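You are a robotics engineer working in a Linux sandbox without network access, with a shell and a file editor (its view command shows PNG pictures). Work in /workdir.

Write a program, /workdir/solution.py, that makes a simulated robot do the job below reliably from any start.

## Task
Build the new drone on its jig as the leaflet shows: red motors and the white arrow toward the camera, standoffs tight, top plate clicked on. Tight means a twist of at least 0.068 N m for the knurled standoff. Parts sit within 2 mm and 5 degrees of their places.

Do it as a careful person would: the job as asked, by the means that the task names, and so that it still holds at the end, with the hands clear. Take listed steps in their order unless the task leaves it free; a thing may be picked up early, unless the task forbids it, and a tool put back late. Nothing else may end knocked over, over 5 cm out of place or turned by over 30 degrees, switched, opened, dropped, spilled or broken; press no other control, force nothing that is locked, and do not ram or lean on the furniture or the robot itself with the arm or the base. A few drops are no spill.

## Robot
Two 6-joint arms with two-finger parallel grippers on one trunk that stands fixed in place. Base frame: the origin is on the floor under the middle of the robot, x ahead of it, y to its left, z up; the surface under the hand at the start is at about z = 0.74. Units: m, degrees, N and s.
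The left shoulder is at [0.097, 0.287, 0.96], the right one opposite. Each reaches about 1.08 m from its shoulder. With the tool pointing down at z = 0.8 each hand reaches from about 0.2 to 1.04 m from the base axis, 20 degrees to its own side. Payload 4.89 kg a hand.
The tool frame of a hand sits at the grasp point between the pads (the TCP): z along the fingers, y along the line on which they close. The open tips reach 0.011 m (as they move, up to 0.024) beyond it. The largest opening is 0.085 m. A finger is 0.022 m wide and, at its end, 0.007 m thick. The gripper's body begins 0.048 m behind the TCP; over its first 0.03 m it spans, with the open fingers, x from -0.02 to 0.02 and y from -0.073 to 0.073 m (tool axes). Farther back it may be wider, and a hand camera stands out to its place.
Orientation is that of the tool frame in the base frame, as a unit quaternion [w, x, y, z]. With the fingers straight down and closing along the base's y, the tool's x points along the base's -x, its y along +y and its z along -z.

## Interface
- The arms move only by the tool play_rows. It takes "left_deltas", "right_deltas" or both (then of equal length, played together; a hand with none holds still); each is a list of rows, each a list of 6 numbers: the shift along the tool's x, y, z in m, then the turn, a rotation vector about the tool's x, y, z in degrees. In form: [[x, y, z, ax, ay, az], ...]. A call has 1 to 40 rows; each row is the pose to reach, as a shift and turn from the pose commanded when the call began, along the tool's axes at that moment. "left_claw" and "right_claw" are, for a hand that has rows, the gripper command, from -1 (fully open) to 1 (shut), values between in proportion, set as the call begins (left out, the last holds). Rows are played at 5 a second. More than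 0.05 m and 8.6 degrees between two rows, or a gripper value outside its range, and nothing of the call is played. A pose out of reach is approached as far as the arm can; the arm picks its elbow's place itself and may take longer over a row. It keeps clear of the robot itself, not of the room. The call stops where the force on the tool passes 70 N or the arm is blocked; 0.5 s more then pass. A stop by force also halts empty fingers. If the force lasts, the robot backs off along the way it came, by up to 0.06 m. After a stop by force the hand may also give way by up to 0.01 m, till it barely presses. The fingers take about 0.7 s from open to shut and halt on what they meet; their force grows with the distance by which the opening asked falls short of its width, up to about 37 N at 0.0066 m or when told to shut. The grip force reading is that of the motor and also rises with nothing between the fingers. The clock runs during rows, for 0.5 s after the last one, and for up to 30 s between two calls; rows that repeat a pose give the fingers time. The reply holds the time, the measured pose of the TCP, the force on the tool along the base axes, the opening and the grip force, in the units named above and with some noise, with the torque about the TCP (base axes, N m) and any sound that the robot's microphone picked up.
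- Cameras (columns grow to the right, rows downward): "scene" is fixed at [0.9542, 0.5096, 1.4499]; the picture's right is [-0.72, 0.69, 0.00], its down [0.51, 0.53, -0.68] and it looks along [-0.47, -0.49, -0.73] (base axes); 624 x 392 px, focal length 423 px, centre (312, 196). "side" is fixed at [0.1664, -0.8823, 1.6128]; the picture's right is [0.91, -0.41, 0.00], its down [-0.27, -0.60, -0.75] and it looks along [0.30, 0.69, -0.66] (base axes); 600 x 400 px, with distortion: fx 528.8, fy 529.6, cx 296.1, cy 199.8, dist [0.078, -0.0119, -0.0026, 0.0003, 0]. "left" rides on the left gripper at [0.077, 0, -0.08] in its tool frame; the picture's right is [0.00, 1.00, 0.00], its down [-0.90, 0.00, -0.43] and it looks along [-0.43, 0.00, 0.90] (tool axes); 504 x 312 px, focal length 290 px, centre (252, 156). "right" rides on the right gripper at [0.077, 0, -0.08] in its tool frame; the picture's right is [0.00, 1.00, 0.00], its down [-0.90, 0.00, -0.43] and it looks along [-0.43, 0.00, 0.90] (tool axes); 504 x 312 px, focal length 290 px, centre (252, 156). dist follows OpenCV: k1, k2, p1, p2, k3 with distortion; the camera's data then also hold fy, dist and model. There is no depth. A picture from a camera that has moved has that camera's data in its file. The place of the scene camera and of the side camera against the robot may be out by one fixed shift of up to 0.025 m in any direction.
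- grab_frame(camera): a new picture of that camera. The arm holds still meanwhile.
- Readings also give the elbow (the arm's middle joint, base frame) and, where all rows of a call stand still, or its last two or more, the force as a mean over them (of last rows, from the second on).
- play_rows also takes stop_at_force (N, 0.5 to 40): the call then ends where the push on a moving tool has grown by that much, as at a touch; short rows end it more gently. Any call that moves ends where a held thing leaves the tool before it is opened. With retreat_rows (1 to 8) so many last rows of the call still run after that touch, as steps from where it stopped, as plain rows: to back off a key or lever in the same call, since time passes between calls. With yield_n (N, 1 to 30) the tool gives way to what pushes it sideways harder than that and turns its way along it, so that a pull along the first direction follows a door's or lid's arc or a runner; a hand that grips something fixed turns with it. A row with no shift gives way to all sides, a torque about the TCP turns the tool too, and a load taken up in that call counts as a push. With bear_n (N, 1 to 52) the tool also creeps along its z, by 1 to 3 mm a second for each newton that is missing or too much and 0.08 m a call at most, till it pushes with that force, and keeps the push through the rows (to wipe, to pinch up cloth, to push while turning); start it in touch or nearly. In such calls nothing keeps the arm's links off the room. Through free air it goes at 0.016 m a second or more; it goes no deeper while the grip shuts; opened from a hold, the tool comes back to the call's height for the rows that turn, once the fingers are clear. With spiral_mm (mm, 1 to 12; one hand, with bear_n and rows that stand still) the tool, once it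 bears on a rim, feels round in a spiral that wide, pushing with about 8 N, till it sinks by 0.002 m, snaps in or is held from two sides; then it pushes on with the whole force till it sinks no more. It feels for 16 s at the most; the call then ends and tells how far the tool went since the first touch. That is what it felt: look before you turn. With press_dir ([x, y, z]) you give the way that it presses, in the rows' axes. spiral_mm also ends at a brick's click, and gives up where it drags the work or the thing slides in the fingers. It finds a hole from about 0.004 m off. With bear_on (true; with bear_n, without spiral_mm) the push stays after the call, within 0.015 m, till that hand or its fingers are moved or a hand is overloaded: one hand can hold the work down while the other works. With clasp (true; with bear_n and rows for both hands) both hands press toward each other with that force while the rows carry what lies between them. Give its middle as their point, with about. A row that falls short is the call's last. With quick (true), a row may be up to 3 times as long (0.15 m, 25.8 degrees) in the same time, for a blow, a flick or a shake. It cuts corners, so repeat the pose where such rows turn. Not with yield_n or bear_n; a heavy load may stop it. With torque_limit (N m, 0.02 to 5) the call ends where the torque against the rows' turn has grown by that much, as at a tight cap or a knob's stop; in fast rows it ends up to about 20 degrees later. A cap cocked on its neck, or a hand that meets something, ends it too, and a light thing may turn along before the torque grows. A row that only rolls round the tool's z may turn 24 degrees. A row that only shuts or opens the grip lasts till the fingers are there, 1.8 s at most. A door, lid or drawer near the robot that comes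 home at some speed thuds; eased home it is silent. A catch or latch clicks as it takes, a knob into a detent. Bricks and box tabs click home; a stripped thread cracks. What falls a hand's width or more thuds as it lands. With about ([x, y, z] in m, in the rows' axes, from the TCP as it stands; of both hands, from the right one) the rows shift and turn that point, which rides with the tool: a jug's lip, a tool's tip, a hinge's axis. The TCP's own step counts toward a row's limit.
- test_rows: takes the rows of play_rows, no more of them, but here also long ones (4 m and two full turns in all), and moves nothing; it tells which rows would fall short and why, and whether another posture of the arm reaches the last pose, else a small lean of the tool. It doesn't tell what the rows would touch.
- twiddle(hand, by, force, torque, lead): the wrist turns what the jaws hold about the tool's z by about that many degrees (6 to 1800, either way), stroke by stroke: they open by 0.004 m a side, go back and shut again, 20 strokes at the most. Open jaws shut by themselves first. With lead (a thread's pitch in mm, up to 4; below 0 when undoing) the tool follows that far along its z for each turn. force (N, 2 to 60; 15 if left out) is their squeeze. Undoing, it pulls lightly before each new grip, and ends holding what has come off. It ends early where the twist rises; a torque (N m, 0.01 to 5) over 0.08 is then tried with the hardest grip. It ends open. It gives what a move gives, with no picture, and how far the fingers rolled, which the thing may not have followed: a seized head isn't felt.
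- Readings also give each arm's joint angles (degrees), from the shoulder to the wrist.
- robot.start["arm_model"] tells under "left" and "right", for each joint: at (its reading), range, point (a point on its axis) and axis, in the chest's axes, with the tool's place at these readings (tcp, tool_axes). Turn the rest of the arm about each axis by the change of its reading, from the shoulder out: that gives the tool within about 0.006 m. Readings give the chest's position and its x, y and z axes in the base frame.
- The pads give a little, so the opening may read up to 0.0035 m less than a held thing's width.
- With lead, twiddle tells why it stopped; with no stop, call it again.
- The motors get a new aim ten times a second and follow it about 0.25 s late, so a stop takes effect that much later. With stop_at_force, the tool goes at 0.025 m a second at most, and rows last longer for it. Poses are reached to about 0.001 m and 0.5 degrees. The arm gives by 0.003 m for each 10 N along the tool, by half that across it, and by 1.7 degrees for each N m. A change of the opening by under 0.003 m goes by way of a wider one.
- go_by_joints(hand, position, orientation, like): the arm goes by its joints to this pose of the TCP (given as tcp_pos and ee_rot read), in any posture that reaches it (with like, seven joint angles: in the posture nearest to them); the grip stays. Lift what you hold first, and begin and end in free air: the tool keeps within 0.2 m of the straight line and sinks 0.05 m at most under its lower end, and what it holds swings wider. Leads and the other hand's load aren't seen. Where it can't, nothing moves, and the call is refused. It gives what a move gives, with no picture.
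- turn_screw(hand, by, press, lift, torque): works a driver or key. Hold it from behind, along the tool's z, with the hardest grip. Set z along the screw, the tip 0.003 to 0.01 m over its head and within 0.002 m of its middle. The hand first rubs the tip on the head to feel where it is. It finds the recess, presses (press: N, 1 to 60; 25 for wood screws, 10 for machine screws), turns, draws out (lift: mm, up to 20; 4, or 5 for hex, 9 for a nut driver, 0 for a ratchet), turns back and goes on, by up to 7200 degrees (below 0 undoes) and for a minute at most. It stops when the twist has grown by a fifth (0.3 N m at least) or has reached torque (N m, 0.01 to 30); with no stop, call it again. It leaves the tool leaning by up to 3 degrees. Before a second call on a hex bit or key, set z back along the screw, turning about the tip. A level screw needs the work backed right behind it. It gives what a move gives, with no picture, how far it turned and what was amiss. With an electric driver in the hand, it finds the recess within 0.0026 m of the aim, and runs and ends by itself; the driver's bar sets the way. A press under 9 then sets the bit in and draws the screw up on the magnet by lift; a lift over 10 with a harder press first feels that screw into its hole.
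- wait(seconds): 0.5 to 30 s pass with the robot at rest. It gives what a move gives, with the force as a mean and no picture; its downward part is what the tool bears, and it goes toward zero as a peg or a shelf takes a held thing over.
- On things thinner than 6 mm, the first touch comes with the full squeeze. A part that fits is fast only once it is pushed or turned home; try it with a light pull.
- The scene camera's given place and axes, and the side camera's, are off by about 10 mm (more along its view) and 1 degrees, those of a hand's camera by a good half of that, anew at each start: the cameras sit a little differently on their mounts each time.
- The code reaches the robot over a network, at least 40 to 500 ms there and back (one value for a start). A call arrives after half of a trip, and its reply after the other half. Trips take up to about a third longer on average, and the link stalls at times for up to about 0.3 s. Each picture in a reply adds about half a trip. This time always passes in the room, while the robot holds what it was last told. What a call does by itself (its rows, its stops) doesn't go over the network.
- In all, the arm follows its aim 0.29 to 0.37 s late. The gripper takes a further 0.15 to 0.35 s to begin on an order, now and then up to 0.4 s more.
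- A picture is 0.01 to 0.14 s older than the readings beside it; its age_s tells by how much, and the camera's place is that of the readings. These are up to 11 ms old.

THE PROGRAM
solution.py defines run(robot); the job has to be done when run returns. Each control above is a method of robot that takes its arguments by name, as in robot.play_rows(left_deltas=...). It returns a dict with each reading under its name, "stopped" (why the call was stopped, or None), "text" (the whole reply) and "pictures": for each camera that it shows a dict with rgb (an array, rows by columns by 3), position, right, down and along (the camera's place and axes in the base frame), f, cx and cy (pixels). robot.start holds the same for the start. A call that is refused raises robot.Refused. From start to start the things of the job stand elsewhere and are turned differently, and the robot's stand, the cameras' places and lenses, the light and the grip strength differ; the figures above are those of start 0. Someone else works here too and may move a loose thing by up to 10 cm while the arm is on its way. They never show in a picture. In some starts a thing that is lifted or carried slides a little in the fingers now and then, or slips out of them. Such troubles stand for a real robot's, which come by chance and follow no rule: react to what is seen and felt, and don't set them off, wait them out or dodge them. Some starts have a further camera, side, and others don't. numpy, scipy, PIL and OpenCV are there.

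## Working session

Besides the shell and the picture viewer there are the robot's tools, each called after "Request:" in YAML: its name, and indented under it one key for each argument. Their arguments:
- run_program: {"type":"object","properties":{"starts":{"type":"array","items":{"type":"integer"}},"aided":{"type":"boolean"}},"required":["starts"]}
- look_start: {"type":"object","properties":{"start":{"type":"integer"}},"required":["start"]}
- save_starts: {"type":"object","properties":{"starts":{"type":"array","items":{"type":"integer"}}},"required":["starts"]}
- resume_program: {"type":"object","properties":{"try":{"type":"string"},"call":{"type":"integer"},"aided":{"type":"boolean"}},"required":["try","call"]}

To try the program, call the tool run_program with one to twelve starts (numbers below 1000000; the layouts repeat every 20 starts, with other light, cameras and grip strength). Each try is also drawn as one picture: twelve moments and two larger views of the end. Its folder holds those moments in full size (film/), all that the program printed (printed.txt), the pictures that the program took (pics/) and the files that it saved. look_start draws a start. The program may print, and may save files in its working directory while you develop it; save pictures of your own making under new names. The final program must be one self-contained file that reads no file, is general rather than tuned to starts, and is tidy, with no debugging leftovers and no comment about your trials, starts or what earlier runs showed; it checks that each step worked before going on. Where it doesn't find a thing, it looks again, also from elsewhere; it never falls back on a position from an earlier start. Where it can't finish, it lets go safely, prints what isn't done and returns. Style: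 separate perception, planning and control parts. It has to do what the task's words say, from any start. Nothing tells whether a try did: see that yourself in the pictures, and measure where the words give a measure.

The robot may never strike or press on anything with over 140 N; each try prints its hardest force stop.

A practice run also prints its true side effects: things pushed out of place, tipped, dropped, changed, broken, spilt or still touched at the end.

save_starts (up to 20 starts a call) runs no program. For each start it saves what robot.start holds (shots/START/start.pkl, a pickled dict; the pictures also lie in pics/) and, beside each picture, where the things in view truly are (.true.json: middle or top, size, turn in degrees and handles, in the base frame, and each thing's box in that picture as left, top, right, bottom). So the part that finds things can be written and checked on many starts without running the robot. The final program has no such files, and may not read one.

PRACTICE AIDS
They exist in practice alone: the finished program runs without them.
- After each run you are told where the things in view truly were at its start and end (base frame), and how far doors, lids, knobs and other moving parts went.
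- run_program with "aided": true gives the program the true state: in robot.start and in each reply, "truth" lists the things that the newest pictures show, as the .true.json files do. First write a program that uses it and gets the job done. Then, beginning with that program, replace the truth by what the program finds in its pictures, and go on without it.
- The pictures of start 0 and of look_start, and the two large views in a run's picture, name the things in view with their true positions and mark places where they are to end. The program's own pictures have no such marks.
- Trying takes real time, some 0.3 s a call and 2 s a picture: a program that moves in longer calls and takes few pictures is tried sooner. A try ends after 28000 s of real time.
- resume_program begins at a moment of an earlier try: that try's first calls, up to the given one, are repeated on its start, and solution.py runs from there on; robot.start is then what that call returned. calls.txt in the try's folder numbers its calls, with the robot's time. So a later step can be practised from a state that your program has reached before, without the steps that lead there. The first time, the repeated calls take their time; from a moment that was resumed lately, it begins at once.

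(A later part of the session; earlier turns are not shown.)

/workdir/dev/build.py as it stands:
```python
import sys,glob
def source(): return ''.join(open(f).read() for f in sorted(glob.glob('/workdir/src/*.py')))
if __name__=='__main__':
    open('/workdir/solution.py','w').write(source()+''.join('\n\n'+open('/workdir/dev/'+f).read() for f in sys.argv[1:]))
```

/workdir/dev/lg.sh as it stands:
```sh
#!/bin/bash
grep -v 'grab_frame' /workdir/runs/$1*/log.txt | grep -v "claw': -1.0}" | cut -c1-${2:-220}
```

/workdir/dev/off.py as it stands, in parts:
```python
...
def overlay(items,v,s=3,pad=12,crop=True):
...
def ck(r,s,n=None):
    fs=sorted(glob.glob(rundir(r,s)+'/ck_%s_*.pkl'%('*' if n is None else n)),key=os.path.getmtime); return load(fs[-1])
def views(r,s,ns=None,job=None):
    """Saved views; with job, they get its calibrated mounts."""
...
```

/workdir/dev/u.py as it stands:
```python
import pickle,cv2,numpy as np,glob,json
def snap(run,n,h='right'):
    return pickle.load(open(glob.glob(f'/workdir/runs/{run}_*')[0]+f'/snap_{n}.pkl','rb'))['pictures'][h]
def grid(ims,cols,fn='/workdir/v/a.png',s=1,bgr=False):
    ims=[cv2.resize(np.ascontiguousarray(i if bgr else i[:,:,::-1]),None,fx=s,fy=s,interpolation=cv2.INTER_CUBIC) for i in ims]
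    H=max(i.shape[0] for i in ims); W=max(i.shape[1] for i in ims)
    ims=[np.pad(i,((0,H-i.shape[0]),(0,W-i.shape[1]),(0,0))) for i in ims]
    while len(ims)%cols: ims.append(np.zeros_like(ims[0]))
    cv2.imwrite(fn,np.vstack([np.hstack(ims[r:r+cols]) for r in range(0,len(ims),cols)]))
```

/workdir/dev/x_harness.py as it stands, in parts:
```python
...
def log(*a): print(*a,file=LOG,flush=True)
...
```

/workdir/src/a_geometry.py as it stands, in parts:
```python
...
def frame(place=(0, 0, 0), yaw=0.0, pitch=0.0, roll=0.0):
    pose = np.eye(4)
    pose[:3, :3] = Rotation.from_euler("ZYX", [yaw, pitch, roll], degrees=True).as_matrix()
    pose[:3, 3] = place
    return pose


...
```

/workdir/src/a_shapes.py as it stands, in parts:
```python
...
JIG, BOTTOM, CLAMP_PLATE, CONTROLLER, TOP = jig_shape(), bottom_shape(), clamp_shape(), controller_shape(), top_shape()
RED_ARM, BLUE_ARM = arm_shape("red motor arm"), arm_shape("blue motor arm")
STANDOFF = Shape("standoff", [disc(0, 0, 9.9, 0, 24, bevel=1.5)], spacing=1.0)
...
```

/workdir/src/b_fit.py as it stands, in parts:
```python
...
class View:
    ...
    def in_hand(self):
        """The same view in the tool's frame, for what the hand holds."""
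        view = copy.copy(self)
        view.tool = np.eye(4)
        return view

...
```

```bash
cd /workdir; dev/lg.sh 016 330 | grep -v ' rows1  ' | grep -v "rows[3-9]  " | grep -v "claw': 0\|'stop_at_force': 4"
```

```text
match 0.00029999999999996696 571.9
RESUMED /workdir/runs/015_start0/ck_315_562.9.pkl
  #316 576s r rows17  [ 397.5 -517.9 1047.9] F [-0.1, -0.2, -0.5] w84.9 g0  
look standoff [435.96 120.05 739.82][ 0. -0.  0.] -> [436.29 119.94 739.82][-0. -0.  0.] [0.92, 0.89, 0.92]
room 12.730270402283264
  #327 591s l rows2 {'claw': 1.0} [436.2 120.1 777.5] F [0.0, -0.1, -0.3] w10.0 g37  
held [ 0.06 -0.08 37.69][ 179.66   -0.23 -179.88] nominal [ 0.  0. 38.][180.   0. 180.]
inhand [-0.4  -0.28 37.69][ 179.66   -0.23 -179.88] 0.61 free [-1.03 -0.17 38.46][ 179.66    1.24 -179.85] 0.72
inhand [-0.6  -0.05 37.69][ 179.66   -0.23 -179.88] 0.77 free [-1.1  -0.06 38.51][ 179.66    1.43 -179.57] 0.87
settle [ 0.19243484 -0.42873791  0.25128288]
  #334 601s l rows13 {'stop_at_force': 3} [625.5  20.3 818.5] F [0.0, -0.1, 0.0] w10.0 g37 stopped in row 9 (left): TOUCH 
feel True [0.88 0.03 7.55][0. 0. 0.]
  #336 606s l rows2 {'bear_n': 5, 'spiral_mm': 4} [624.5  21.7 813.5] F [0.0, -0.1, 1.6] w10.0 g37 stopped in row 2 (left): it sank and bears again, or is held from two sides; the commanded pose is now the measured one 
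spiral [-0.04  1.28  2.55][-0.11 -0.11 -0.23]  | stopped in row 2 (left hand): it sank and bears again, or is held from two sides; the commanded pose is now the measured one
  #338 670s l twiddle {'by': 1800, 'force': 15, 'torque': 0.1, 'lead': 0.5} [624.2  20.4 811.5] F [0.4, 0.2, -0.6] w15.4 g0  
     | fingers rolled: 1070.0 | strokes: 7 ['stopped', 'text', 'time', 'chest position', 'chest axes', 'fingers rolled', 'strokes', 'pictures']
twiddled [-0.87  0.18  0.55][-170.37   -0.23    0.08]
  #339 715s l twiddle {'by': 1800, 'force': 15, 'torque': 0.1, 'lead': 0.5} [625.2  20.7 811.3] F [0.0, 0.3, -0.4] w15.4 g0 the twist at the wrist rose to the torque asked for 
     | fingers rolled: 390.0 | strokes: 5 | stopped: the twist at the wrist rose to the torque asked for ['stopped', 'text', 'time', 'chest position', 'chest axes', 'fingers rolled', 'strokes', 'pictures']
twiddled [0.41 0.43 0.35][-37.21   0.19   0.01]
  #341 717s l rows2 {'claw': 1.0} [625.2  20.7 811.2] F [-0.2, -0.5, -0.5] w9.7 g37  
M [0.03 0.01 0.03] 142.44179915488664
M [ 0.02 -0.06  0.  ] 141.46320575911903
M [ 0.04 -0.01  0.06] 140.59213323525603
M [0.02 0.   0.08] 139.14276570407299
M [ 0.04 -0.03  0.03] 138.27067762437554
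M [ 0.01 -0.01  0.08] 136.82269544369507
look standoff [624.77  20.2  773.26][-0.  0.  0.] -> [625.22  20.99 773.31][-0. -0.  0.] [0.9, 0.81, 0.79]
  #356 740s r wait {'seconds': 0.5} [ 397.3 -518.7 1048.1] F [0.3, -0.2, -0.6] w84.9 g0  
CHECKPOINT 356 s
look standoff [643.65 231.09 739.77][0. 0. 0.] -> [642.84 231.08 739.76][ 0. -0.  0.] [0.91, 0.93, 0.84]
room 17
  #369 755s l rows2 {'claw': 1.0} [642.8 231.6 777.6] F [0.4, -1.1, 1.1] w10.1 g37  
held [ 0.04 -0.67 37.79][179.77  -0.12 179.77] nominal [ 0.  0. 38.][ 180.    0. -180.]
inhand [-0.35  0.1  37.79][179.77  -0.11 179.77] 0.80 free [-0.96  0.24 38.7 ][ 179.77    1.66 -179.54] 0.98
inhand [-0.24 -0.07 37.79][179.77  -0.11 179.77] 0.66 free [-0.83  0.08 38.57][ 179.78    1.41 -179.49] 0.86
settle [ 0.36505924  0.16578901 -0.47519242]
  #375 763s l rows13 {'stop_at_force': 3} [667.3  19.6 818.7] F [0.5, 0.1, 0.1] w10.1 g37 stopped in row 8 (left): TOUCH 
feel True [ 0.43 -0.37  7.68][ 0.11 -0.34  0.11]
  #377 769s l rows2 {'bear_n': 5, 'spiral_mm': 4} [666.4  20.9 813.7] F [1.0, -0.2, 0.5] w10.1 g37 stopped in row 2 (left): it sank and bears again, or is held from two sides; the commanded pose is now the measured one 
spiral [-0.16  0.78  2.68][ 0.11 -0.8  -0.12]  | stopped in row 2 (left hand): it sank and bears again, or is held from two sides; the commanded pose is now the measured one
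  #379 832s l twiddle {'by': 1800, 'force': 15, 'torque': 0.1, 'lead': 0.5} [666.7  21.5 812.6] F [0.3, -0.8, 0.4] w15.6 g0  
     | fingers rolled: 1070.0 | strokes: 7 ['stopped', 'text', 'time', 'chest position', 'chest axes', 'fingers rolled', 'strokes', 'pictures']
twiddled [0.09 1.05 1.58][-169.9     0.87    0.3 ]
  #380 875s l twiddle {'by': 1800, 'force': 15, 'torque': 0.1, 'lead': 0.5} [666.4  21.1 812.5] F [-0.3, -0.1, 0.8] w15.6 g0 the twist at the wrist rose to the torque asked for 
     | fingers rolled: 362.0 | strokes: 5 | stopped: the twist at the wrist rose to the torque asked for ['stopped', 'text', 'time', 'chest position', 'chest axes', 'fingers rolled', 'strokes', 'pictures']
twiddled [-0.07  0.95  1.48][-17.61  -0.87   0.15]
  #382 888s l twiddle {'by': 90, 'force': 37, 'torque': 0.1, 'lead': 0.5} [666.5  21.1 812.6] F [-0.1, -0.2, -0.1] w15.6 g0 the twist at the wrist rose to the torque asked for 
     | fingers rolled: 1.0 | strokes: 2 | stopped: the twist at the wrist rose to the torque asked for ['stopped', 'text', 'time', 'chest position', 'chest axes', 'fingers rolled', 'strokes', 'pictures']
look standoff [667.17  20.19 773.24][0. 0. 0.] -> [667.11  21.07 773.26][ 0. -0. -0.] [0.89, 0.9, 0.79]
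  #391 896s r wait {'seconds': 0.5} [ 397.6 -518.5 1048. ] F [0.1, -0.8, 0.8] w84.9 g0  
CHECKPOINT 391 s
look standoff [549.6  234.69 742.85][-0. -0.  0.] -> [550.   234.74 742.85][-0. -0.  0.] [0.93, 0.89, 0.95]
room 13.656116518775747
  #402 910s l rows2 {'claw': 1.0} [550.2 234.3 780.5] F [0.9, 0.0, -0.7] w9.6 g37  
held [ 0.13  0.44 37.69][-179.89    0.11 -180.  ] nominal [ 0.  0. 38.][-180.    0. -180.]
inhand [-0.46 -0.33 37.69][-179.89    0.11 -180.  ] 0.78 free [-1.02 -0.28 38.54][-179.88    1.5  -179.44] 0.87
inhand [ 0.12 -0.28 37.69][-179.89    0.11 -180.  ] 0.79 free [-0.61 -0.24 38.92][-179.88    1.55 -179.11] 0.85
settle [-0.03577115  0.09596257 -0.48706326]
  #409 920s l rows13 {'stop_at_force': 3} [624.7 -24.9 821. ] F [0.6, -0.2, 1.3] w9.6 g37 stopped in row 6 (left): TOUCH 
feel True [-0.06 -2.7   9.89][-0.   -0.11  0.  ]
  #411 924s l rows2 {'bear_n': 5, 'spiral_mm': 4} [623.6 -26.9 812.3] F [0.5, -0.7, -0.5] w9.6 g37 stopped in row 2 (left): it sank and bears again, or is held from two sides; the commanded pose is now the measured one 
spiral [-1.16 -4.7   1.19][-0.   -0.11  0.  ]  | stopped in row 2 (left hand): it sank and bears again, or is held from two sides; the commanded pose is now the measured one
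  #413 945s l twiddle {'by': 1800, 'force': 15, 'torque': 0.1, 'lead': 0.5} [622.6 -26.5 810.4] F [-0.8, 0.0, -0.6] w0.2 g30 the grip shut on nothing 
     | fingers rolled: 180.0 | strokes: 2 | stopped: the grip shut on nothing ['stopped', 'text', 'time', 'chest position', 'chest axes', 'fingers rolled', 'strokes', 'pictures']
twiddled [-2.09 -4.52 -0.71][-0.23 -0.23 -0.34]
look standoff [624.76 -22.2  773.42][-0.  0.  0.] -> [625.01 -23.79 773.42][-0. -0. -0.] [0.36, 0.21, 0.45]
  #422 953s r wait {'seconds': 0.5} [ 397.4 -518.8 1048. ] F [-1.3, -0.2, 0.2] w84.9 g0  
CHECKPOINT 422 s
  #423 957s l rows18  [ 395.   517.8 1048.9] F [0.2, 0.3, 0.2] w85.4 g0  
look flight controller [477.35 -96.06 739.55][96.91  0.25 -0.07] -> [477.14 -95.9  739.93][96.91  0.37 -0.42] [0.75, 0.83, 0.8]
room 9.84740852521437
  #436 974s r rows2 {'claw': 1.0} [476.6 -96.1 766.5] F [-0.4, 0.3, -1.4] w28.3 g37  
held [-0.13 -0.63 26.69][179.99  -0.01 179.84] nominal [ 0.   0.  26.4][180.   0. 180.]
inhand [-0.31  0.07 26.69][-179.9    -0.01  179.84] 0.71 free [-0.85  0.05 27.59][-179.91   -1.04  179.92] 0.81
  #439 980s r rows15  [645.9  -2.7 833.1] F [-0.2, 0.1, -0.2] w28.3 g37  
inhand [-0.32  0.04 26.69][179.71  -0.01 179.84] 0.72 free [-0.89  0.11 27.49][ 179.77   -0.52 -179.76] 0.77
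settle [-0.50937233 -0.02463175 -0.08016457]
inhand [-0.21  0.08 26.69][-179.83   -0.01  179.84] 0.67 free [-0.94  0.16 27.59][-179.97   -0.31 -179.51] 0.72
  #444 985s r rows15 {'stop_at_force': 3} [647.2  -0.6 813.5] F [0.1, 0.2, -1.2] w28.3 g36 stopped in row 5 (right): TOUCH 
feel True [ 1.49  0.27 11.18][-0.4  -0.13 -0.29]
inhand [-0.22  0.08 26.69][-179.83   -0.01  179.84] 0.67 free [-1.05  0.19 27.7 ][ 179.99   -0.19 -179.36] 0.73
  #446 987s r rows5 {'bear_n': 5} [646.2  -0.1 805.3] F [-0.1, 0.6, 0.7] w28.3 g37  
bear 5 [0.51 0.8  2.98][-0.51 -0.13 -0.29] 
inhand [-0.24  0.08 26.69][-179.99   -0.01  179.84] 0.66 free [-0.83  0.17 27.45][ 179.98   -0.47 -179.49] 0.71
look flight controller [646.49  -0.18 778.61][-0.36 -0.1  -0.51] -> [646.45   0.1  775.75][-0.34  0.99 -0.11] [0.75, 0.77, 0.75]
PLACED flight controller [0.48 1.1  0.12][-0.33  0.96  0.11]
  #456 998s r wait {'seconds': 0.5} [646.9   0.3 845.4] F [-0.3, 0.5, 0.0] w84.7 g0  
CHECKPOINT 456 fc
look top plate [ 596.15 -296.33  739.72][65.54 -0.63  1.44] -> [ 596.05 -296.06  740.29][65.63  0.51  0.05] [0.69, 0.69, 0.75]
room 38.97852047758759
  #466 1011s r rows2 {'claw': 1.0} [ 596.5 -296.3  775.3] F [0.2, -0.6, -0.1] w24.0 g37  
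held [-0.01  0.61 35.49][ 179.88   -0.03 -179.84] nominal [ 0.    0.   35.21][180.   0. 180.]
inhand [-0.42  0.12 35.49][ 179.95   -0.04 -179.84] 0.64 free [-0.5   0.07 35.52][-179.87   -0.59 -179.97] 0.64
inhand [-0.49  0.11 35.49][ 179.89   -0.04 -179.84] 0.62 free [-0.79  0.08 35.7 ][ 180.     -0.63 -179.84] 0.67
settle [ 0.81208962  0.22852943 -0.08079634]
inhand [-0.62  0.13 35.49][ 179.85   -0.04 -179.84] 0.62 free [-0.67  0.11 35.62][ 179.87   -0.64 -179.58] 0.69
  #478 1026s r rows15 {'stop_at_force': 3} [645.7  -0.2 826.5] F [1.1, 0.4, -1.8] w24.0 g37 stopped in row 13 (right): TOUCH  heard: snap
feel True [0.35 0.73 0.68][0.27 0.01 0.15]
inhand [-0.52  0.17 35.49][ 179.82   -0.04 -179.84] 0.60 free [-0.68  0.12 35.62][ 179.96   -0.66 -179.59] 0.68
  #480 1028s r rows5 {'bear_n': 8} [645.9   0.  826.4] F [-2.0, -1.2, 8.0] w24.0 g37  
bear 8 [0.44 0.97 0.58][0.3  0.01 0.15] 
inhand [-0.52  0.17 35.49][ 179.78   -0.04 -179.84] 0.60 free [-0.7   0.11 35.63][ 179.97   -0.67 -179.78] 0.67
  #482 1030s r rows5 {'bear_n': 16} [645.9   0.1 826.4] F [-2.1, -0.2, 14.5] w24.0 g37  
bear 16 [0.51 1.14 0.58][ 0.34 -0.1   0.26] 
inhand [-0.5   0.16 35.49][ 179.84   -0.04 -179.84] 0.59 free [-0.68  0.11 35.62][ 179.97   -0.67 -179.76] 0.67
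  #484 1032s r rows5 {'bear_n': 24} [646.    0.1 826.3] F [-3.9, -1.2, 24.1] w24.0 g37  
bear 24 [0.6  1.13 0.49][ 0.28 -0.1   0.26] 
inhand [-0.51  0.16 35.49][ 179.82   -0.04 -179.84] 0.59 free [-0.68  0.11 35.63][ 179.97   -0.7  -179.82] 0.68
  #486 1034s r rows5 {'bear_n': 32} [646.2   0.3 826.2] F [-6.4, -2.2, 31.5] w24.0 g37  
bear 32 [0.95 1.26 0.39][ 0.3  -0.33  0.15] 
inhand [-0.54  0.19 35.49][ 179.69   -0.04 -179.84] 0.56 free [-0.57  0.12 35.52][ 179.94   -0.93 -179.98] 0.67
  #488 1036s r rows5 {'bear_n': 40} [646.5   0.5 823.8] F [-4.9, -3.8, 40.3] w24.0 g37  
bear 40 [ 1.56  1.5  -2.  ][ 0.42 -0.79  0.14] 
inhand [-1.5  -0.5  35.48][ 179.51   -0.02 -179.84] 0.46 free [-0.13  0.12 33.27][ 179.94   -1.3  -179.85] 0.68
  #490 1038s r rows6 {'stop_at_force': 5} [646.5   0.5 823.9] F [-3.4, -0.6, 27.6] w24.0 g37  
pull [ 2.45  0.88 -1.89][ 0.61 -0.7   0.25]
look top plate [648.42  -0.06 788.34][ 0.61 -0.66  0.04] -> [646.43   0.39 790.69][ 0.04  0.27 -0.3 ] [0.65, 0.65, 0.62]
PLACED top plate [0.45 1.33 0.37][ 0.05  0.24 -0.08]
  #500 1050s r wait {'seconds': 0.5} [647.7   0.5 859.9] F [-0.2, 0.1, -0.4] w85.3 g0  
CHECKPOINT 500 top
```

```bash
cd /workdir
cat dev/geo.py | cut -c1-260; cd dev; python3 -c "
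from off import *
ims=[]
for r,n,p,rad in ((16,321,0,0),):
    pass
V=views(16,0); print([v.n for v in V])
"
```

```text
# parametric models for measuring
def jig(p):
    B=[Block(0,0,p['b'],p['b'],0,p['bh'],edges='tbvc'),Block(0,0,p['c'],p['c'],p['bh'],p['ch'],edges='tbvc')]
    for x0,x1,w,s in ((p['n0'],p['n1'],p['nw'],-1),(p['t0'],p['t1'],p['tw'],1)):
        B.append(Block(s*(x0+x1)/2,0,x1-x0,w,p['bh'],p['ch'],edges='tbvc'))
        B.append(Block(s*(x1-p['ww']/2),0,p['ww'],w,p['ch'],p['wh'],r=0.5,bevel=p['bv'],edges='t'))
        for t in (-1,1): B.append(Block(s*(x0+p['wi']+x1)/2,t*(w-p['ww'])/2,x1-x0-p['wi'],p['ww'],p['ch'],p['wh'],r=0.5,bevel=p['bv'],edges='t'))
    for a in (45,135,-135,-45):
        F=frame(yaw=a)
        B.append(Block(*apply(F,(p['ar'],0,0))[:2],p['al'],p['aw'],p['bh'],p['ah'],yaw=a,edges='tbvc'))
        for t in (-1,1): B.append(Block(*apply(F,(p['awr'],t*(p['aw']-p['ww'])/2,0))[:2],p['awl'],p['ww'],p['ah'],p['awh'],yaw=a,r=.5,bevel=p['bv'],edges='t'))
    return Shape('jig',B,[ring(sx*p['sx'],sy*p['sy'],p['sd'],p['sz']) for sx,sy in CORNERS],spacing=2.5)
JIGP=dict(b=206,bh=8,c=32,ch=20,n0=54,n1=78.5,nw=41,t0=55,t1=80,tw=51,ww=6,wh=26,bv=1.5,wi=4,ar=107.5,al=21,aw=41,ah=22,awr=111,awl=13,awh=27,sx=20,sy=95.5,sd=6,sz=8.3)
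def bottom(p):
    B=[Block(0,0,p['l'],p['w'],0,p['t'],r=p['r']),Block(-p['n']/2,0,p['n'],p['nw'],0,p['t'],r=p['r2']),Block(p['e']/2,0,p['e'],p['ew'],0,p['t'],r=p['r2']),
       Block(p['cx'],0,p['cl'],p['cw'],p['t'],p['ch'],r=p['cr'],bevel=p['cr']),Block(p['xx'],p['xy'],p['xl'],p['xw'],p['t'],p['xh'],r=1.5)]
    B+=[disc(sx*p['s'],sy*p['s'],p['sd'],p['t'],p['sh'],bevel=0.8,edges='tv') for sx,sy in CORNERS]
    B+=[disc(sx*p['p'],sy*p['p'],p['pd'],p['t'],p['ph'],bevel=0.5,edges='tv') for sx,sy in CORNERS]
    return Shape('bottom',B)
BOTP=dict(l=56,w=56,t=2,r=5,n=70,nw=26,r2=3,e=72,ew=36,cx=-57,cl=20,cw=20,ch=24,cr=1.5,xx=58,xy=0,xl=8,xw=16,xh=18,s=21,sd=3.5,sh=19,p=9.7,pd=2.4,ph=5)
def arm(p):
    B=[Block((p['e']+112)/2,0,112-p['e'],p['w'],0,p['t'],r=p['r']),disc(112,0,p['pd'],0,p['t']),disc(112,0,p['md'],p['t'],p['mh'],bevel=p['bv'],edges='tv'),disc(112,0,p['sd'],p['mh'],p['sh'],bevel=0.5,edges='tv'),
       Block(p['bx'],0,p['bl'],p['bw'],0,p['bh'],edges='t')]
    return Shape('arm',B,[ring(p['h1'],0,p['d1'],p['t']),ring(p['h2'],0,p['d2'],p['t'])])
ARMP=dict(e=8.2,w=13,t=4,r=2,pd=29,md=27.5,mh=25,bv=1,sd=5,sh=40,bx=73,bl=11,bw=13.4,bh=6,h1=13.7,d1=3.2,h2=29.7,d2=4.4)
def clamp(p):
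    B=[Block(0,0,p['l'],p['l'],0,p['t'],r=p['r'],edges='tbc')]
    B+=[disc(sx*p['p'],sy*p['p'],p['sd'],p['t'],p['sh']) for sx,sy in CORNERS]
    B+=[disc(sx*p['p'],sy*p['p'],p['pd'],p['sh'],p['ph'],bevel=0.6,edges='tv') for sx,sy in CORNERS]
    return Shape('clamp',B,[ring(sx*p['s'],sy*p['s'],p['d'],p['t']) for sx,sy in CORNERS])
CLAP=dict(l=56,t=2,r=4,p=10,sd=5,sh=4.5,pd=2.6,ph=15,s=21,d=4.8)
def fc(p):
    B=[Block(0,0,p['l'],p['l'],p['z'],p['h'],r=p['r'],edges='tc'),Block(0,0,p['l'],p['l'],0,p['t'],r=p['r'],edges='b'),Block(0,0,24,24,p['t'],p['z'],edges='')]
    A=[(-p['a0'],0),(-p['a1'],-p['aw']),(-p['a1'],-p['as']),(p['a2'],-p['as']),(p['a2'],p['as']),(-p['a1'],p['as']),(-p['a1'],p['aw'])]
    return Shape('fc',B,[ring(sx*p['s'],sy*p['s'],p['d'],p['h']) for sx,sy in CORNERS]+[painted(A,p['h'])])
FCP={'l':28,'z':9.4,'h':11,'r':2,'t':1.6,'a0':11.6,'a1':2,'aw':7,'as':2.5,'a2':10,'s':10,'d':3.8}
def top(p):
    B=[Block(0,0,p['l'],p['w'],p['z0'],p['z1'],r=p['r']),Block(0,0,p['tl'],p['tw'],p['z0'],p['z1'],r=p['r2']),Block(0,0,p['gl'],p['gw'],p['z1'],p['gh'],r=p['gr'],bevel=p['gr'])]
    B+=[disc(sx*p['s'],sy*p['s'],p['sd'],0,p['z0'],edges='bv') for sx,sy in CORNERS]
    return Shape('top',B,[ring(sx*p['s'],sy*p['s'],p['d'],p['z1']) for sx,sy in CORNERS])
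TOPP=dict(l=56,w=56,z0=7,z1=9,r=5,tl=86,tw=30,r2=3,gl=30,gw=24,gh=23,gr=2,s=21,sd=15,d=5.4)
def standoff(p):
    return Shape('standoff',[disc(0,0,p['d'],0,p['h'],bevel=p['bv'])],spacing=1.0)
STAP=dict(d=10,h=24,bv=1)
[318, 320, 322, 329, 331, 335, 337, 340, 351, 353, 355, 358, 360, 362, 371, 373, 376, 378, 381, 383, 386, 388, 390, 393, 395, 397, 404, 406, 410, 412, 414, 417, 419, 421, 425, 427, 429, 438, 440, 443, 445, 447, 451, 453, 455, 458, 460, 462, 468, 470, 477, 479, 481, 483, 485, 487, 489, 495, 497, 499]
```

```bash
cd /workdir/dev; cat > t7.py <<'E'
from off import *
job=ck(16,0,500)
def pair(shape,pose,v,s=5,pad=6):
    a=overlay([(shape,pose)],v,s,pad); 
    return cv2.resize(a,None,fx=min(1,370/max(a.shape[:2])),fy=min(1,370/max(a.shape[:2])),interpolation=cv2.INTER_AREA)
V={v.n:v for v in views(16,0,job=job)}; W={v.n:v for v in views(14,0,job=job)}
ims=[pair(STANDOFF,frame((642.84,231.08,740)),V[n],7) for n in (358,362)]
h=frame((0,0,37.6),180,0,180)
ims+=[pair(STANDOFF,h,V[n].in_hand(),7) for n in (371,373)]
ims+=[pair(CONTROLLER,frame((477.14,-95.9,739.93),96.91),V[429]),pair(CONTROLLER,frame((-0.3,0.07,26.6),180,0,180),V[438].in_hand())]
ims+=[pair(TOP,frame((596.05,-296.06,740),65.63),V[462]),pair(CLAMP_PLATE,frame((645.96,-1.01,771)),W[279])]
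ims+=[pair(BLUE_ARM,frame((672.7,352.78,741.3),-50.14,0.39),W[n]) for n in (184,186,188)]
ims+=[pair(BLUE_ARM,frame((107.02,-0.91,31.29),179.57,0,180),W[196].in_hand(),2)]
grid(ims,4)
E
python3 t7.py
```

```text
(no output)
```

View /workdir/v/a.png

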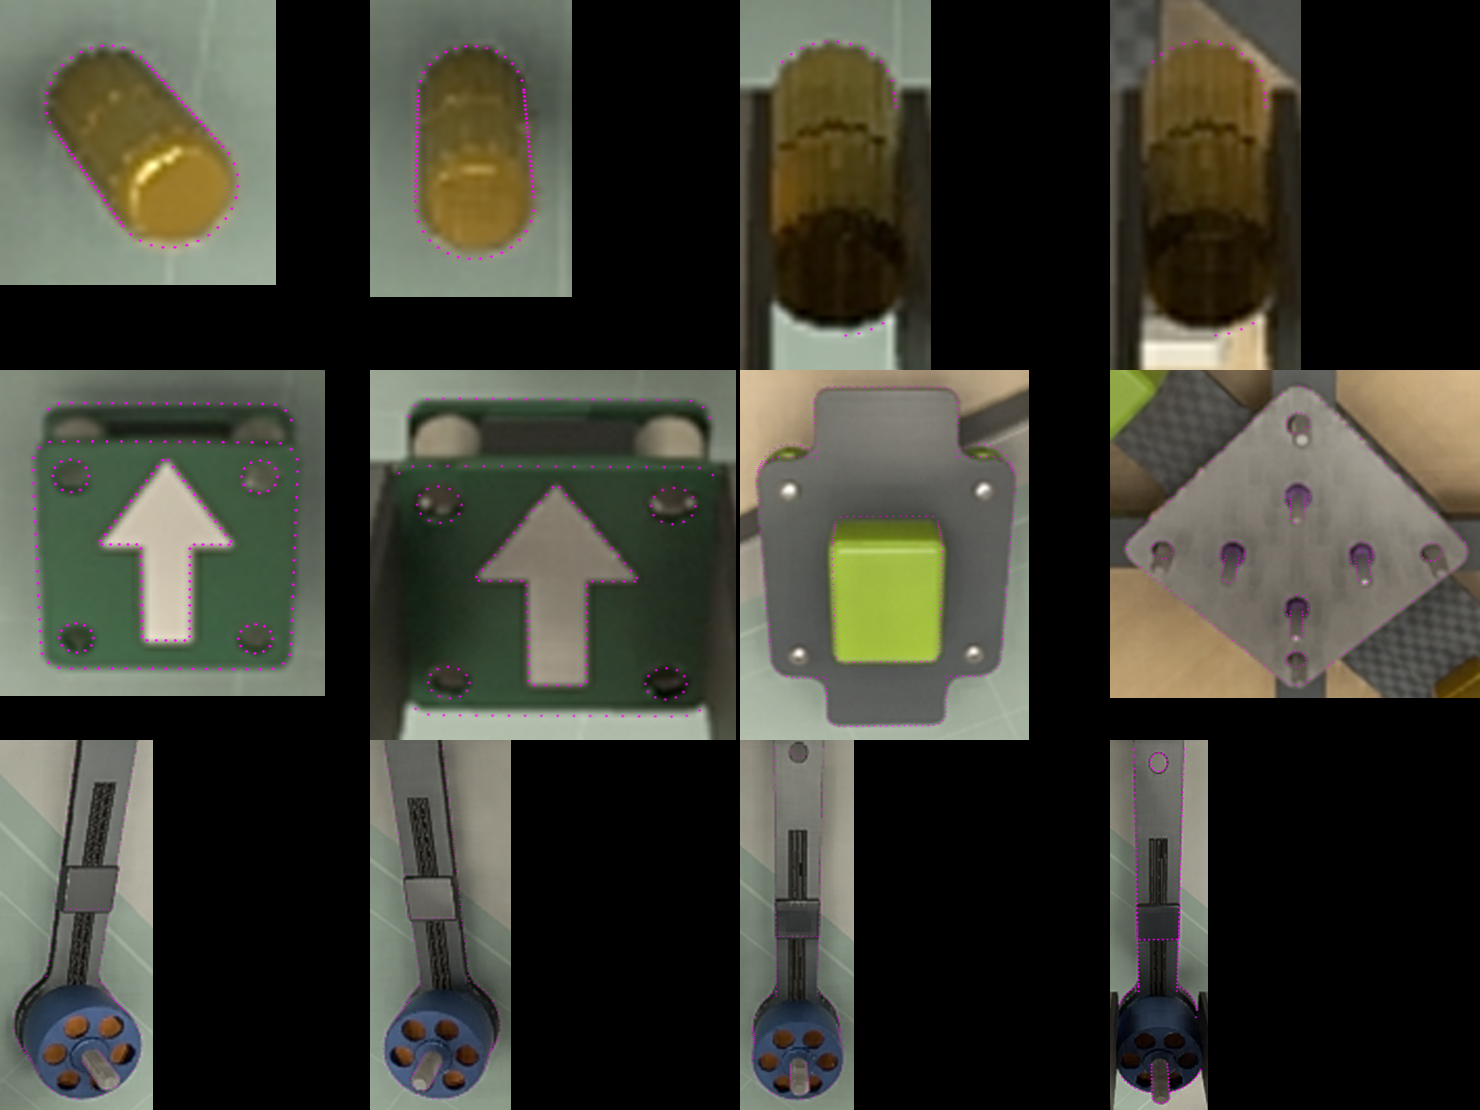

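```bash
cd /workdir; wc -l src/* dev/*
```

```text
   280 src/a_geometry.py
    93 src/a_shapes.py
   154 src/b_fit.py
   152 src/b_jig.py
   143 src/b_parts.py
    23 src/b_scene.py
    76 src/c_kin.py
    67 src/c_plan.py
    95 src/d_control.py
    57 src/e_job.py
     9 dev/a2_tmp.py
    47 dev/ba.py
    46 dev/ba2.py
    32 dev/base0.py
     4 dev/build.py
    12 dev/cal.pkl
     1 dev/cal003.npy
    44 dev/geo.py
    37 dev/gf.py
    31 dev/jig.pkl
    26 dev/jig2.pkl
    24 dev/jig3.pkl
     2 dev/lg.sh
     6 dev/m1.py
    15 dev/m2.py
    24 dev/m3.py
    59 dev/meas.py
    48 dev/off.py
    19 dev/ortho0.py
     8 dev/parts.pkl
    12 dev/t1.py
    10 dev/t2.py
    22 dev/t3.py
    10 dev/t4.py
    18 dev/t5.py
    16 dev/t6.py
    14 dev/t7.py
    11 dev/t8.py
     9 dev/u.py
    74 dev/x_1.py
    38 dev/x_2.py
    26 dev/x_3.py
    54 dev/x_4.py
     7 dev/x_common.py
    56 dev/x_harness.py
    39 dev/x_lib.py
     8 dev/x_pre.py
    30 dev/x_small.py
    24 dev/x_survey.py
  2112 total
```

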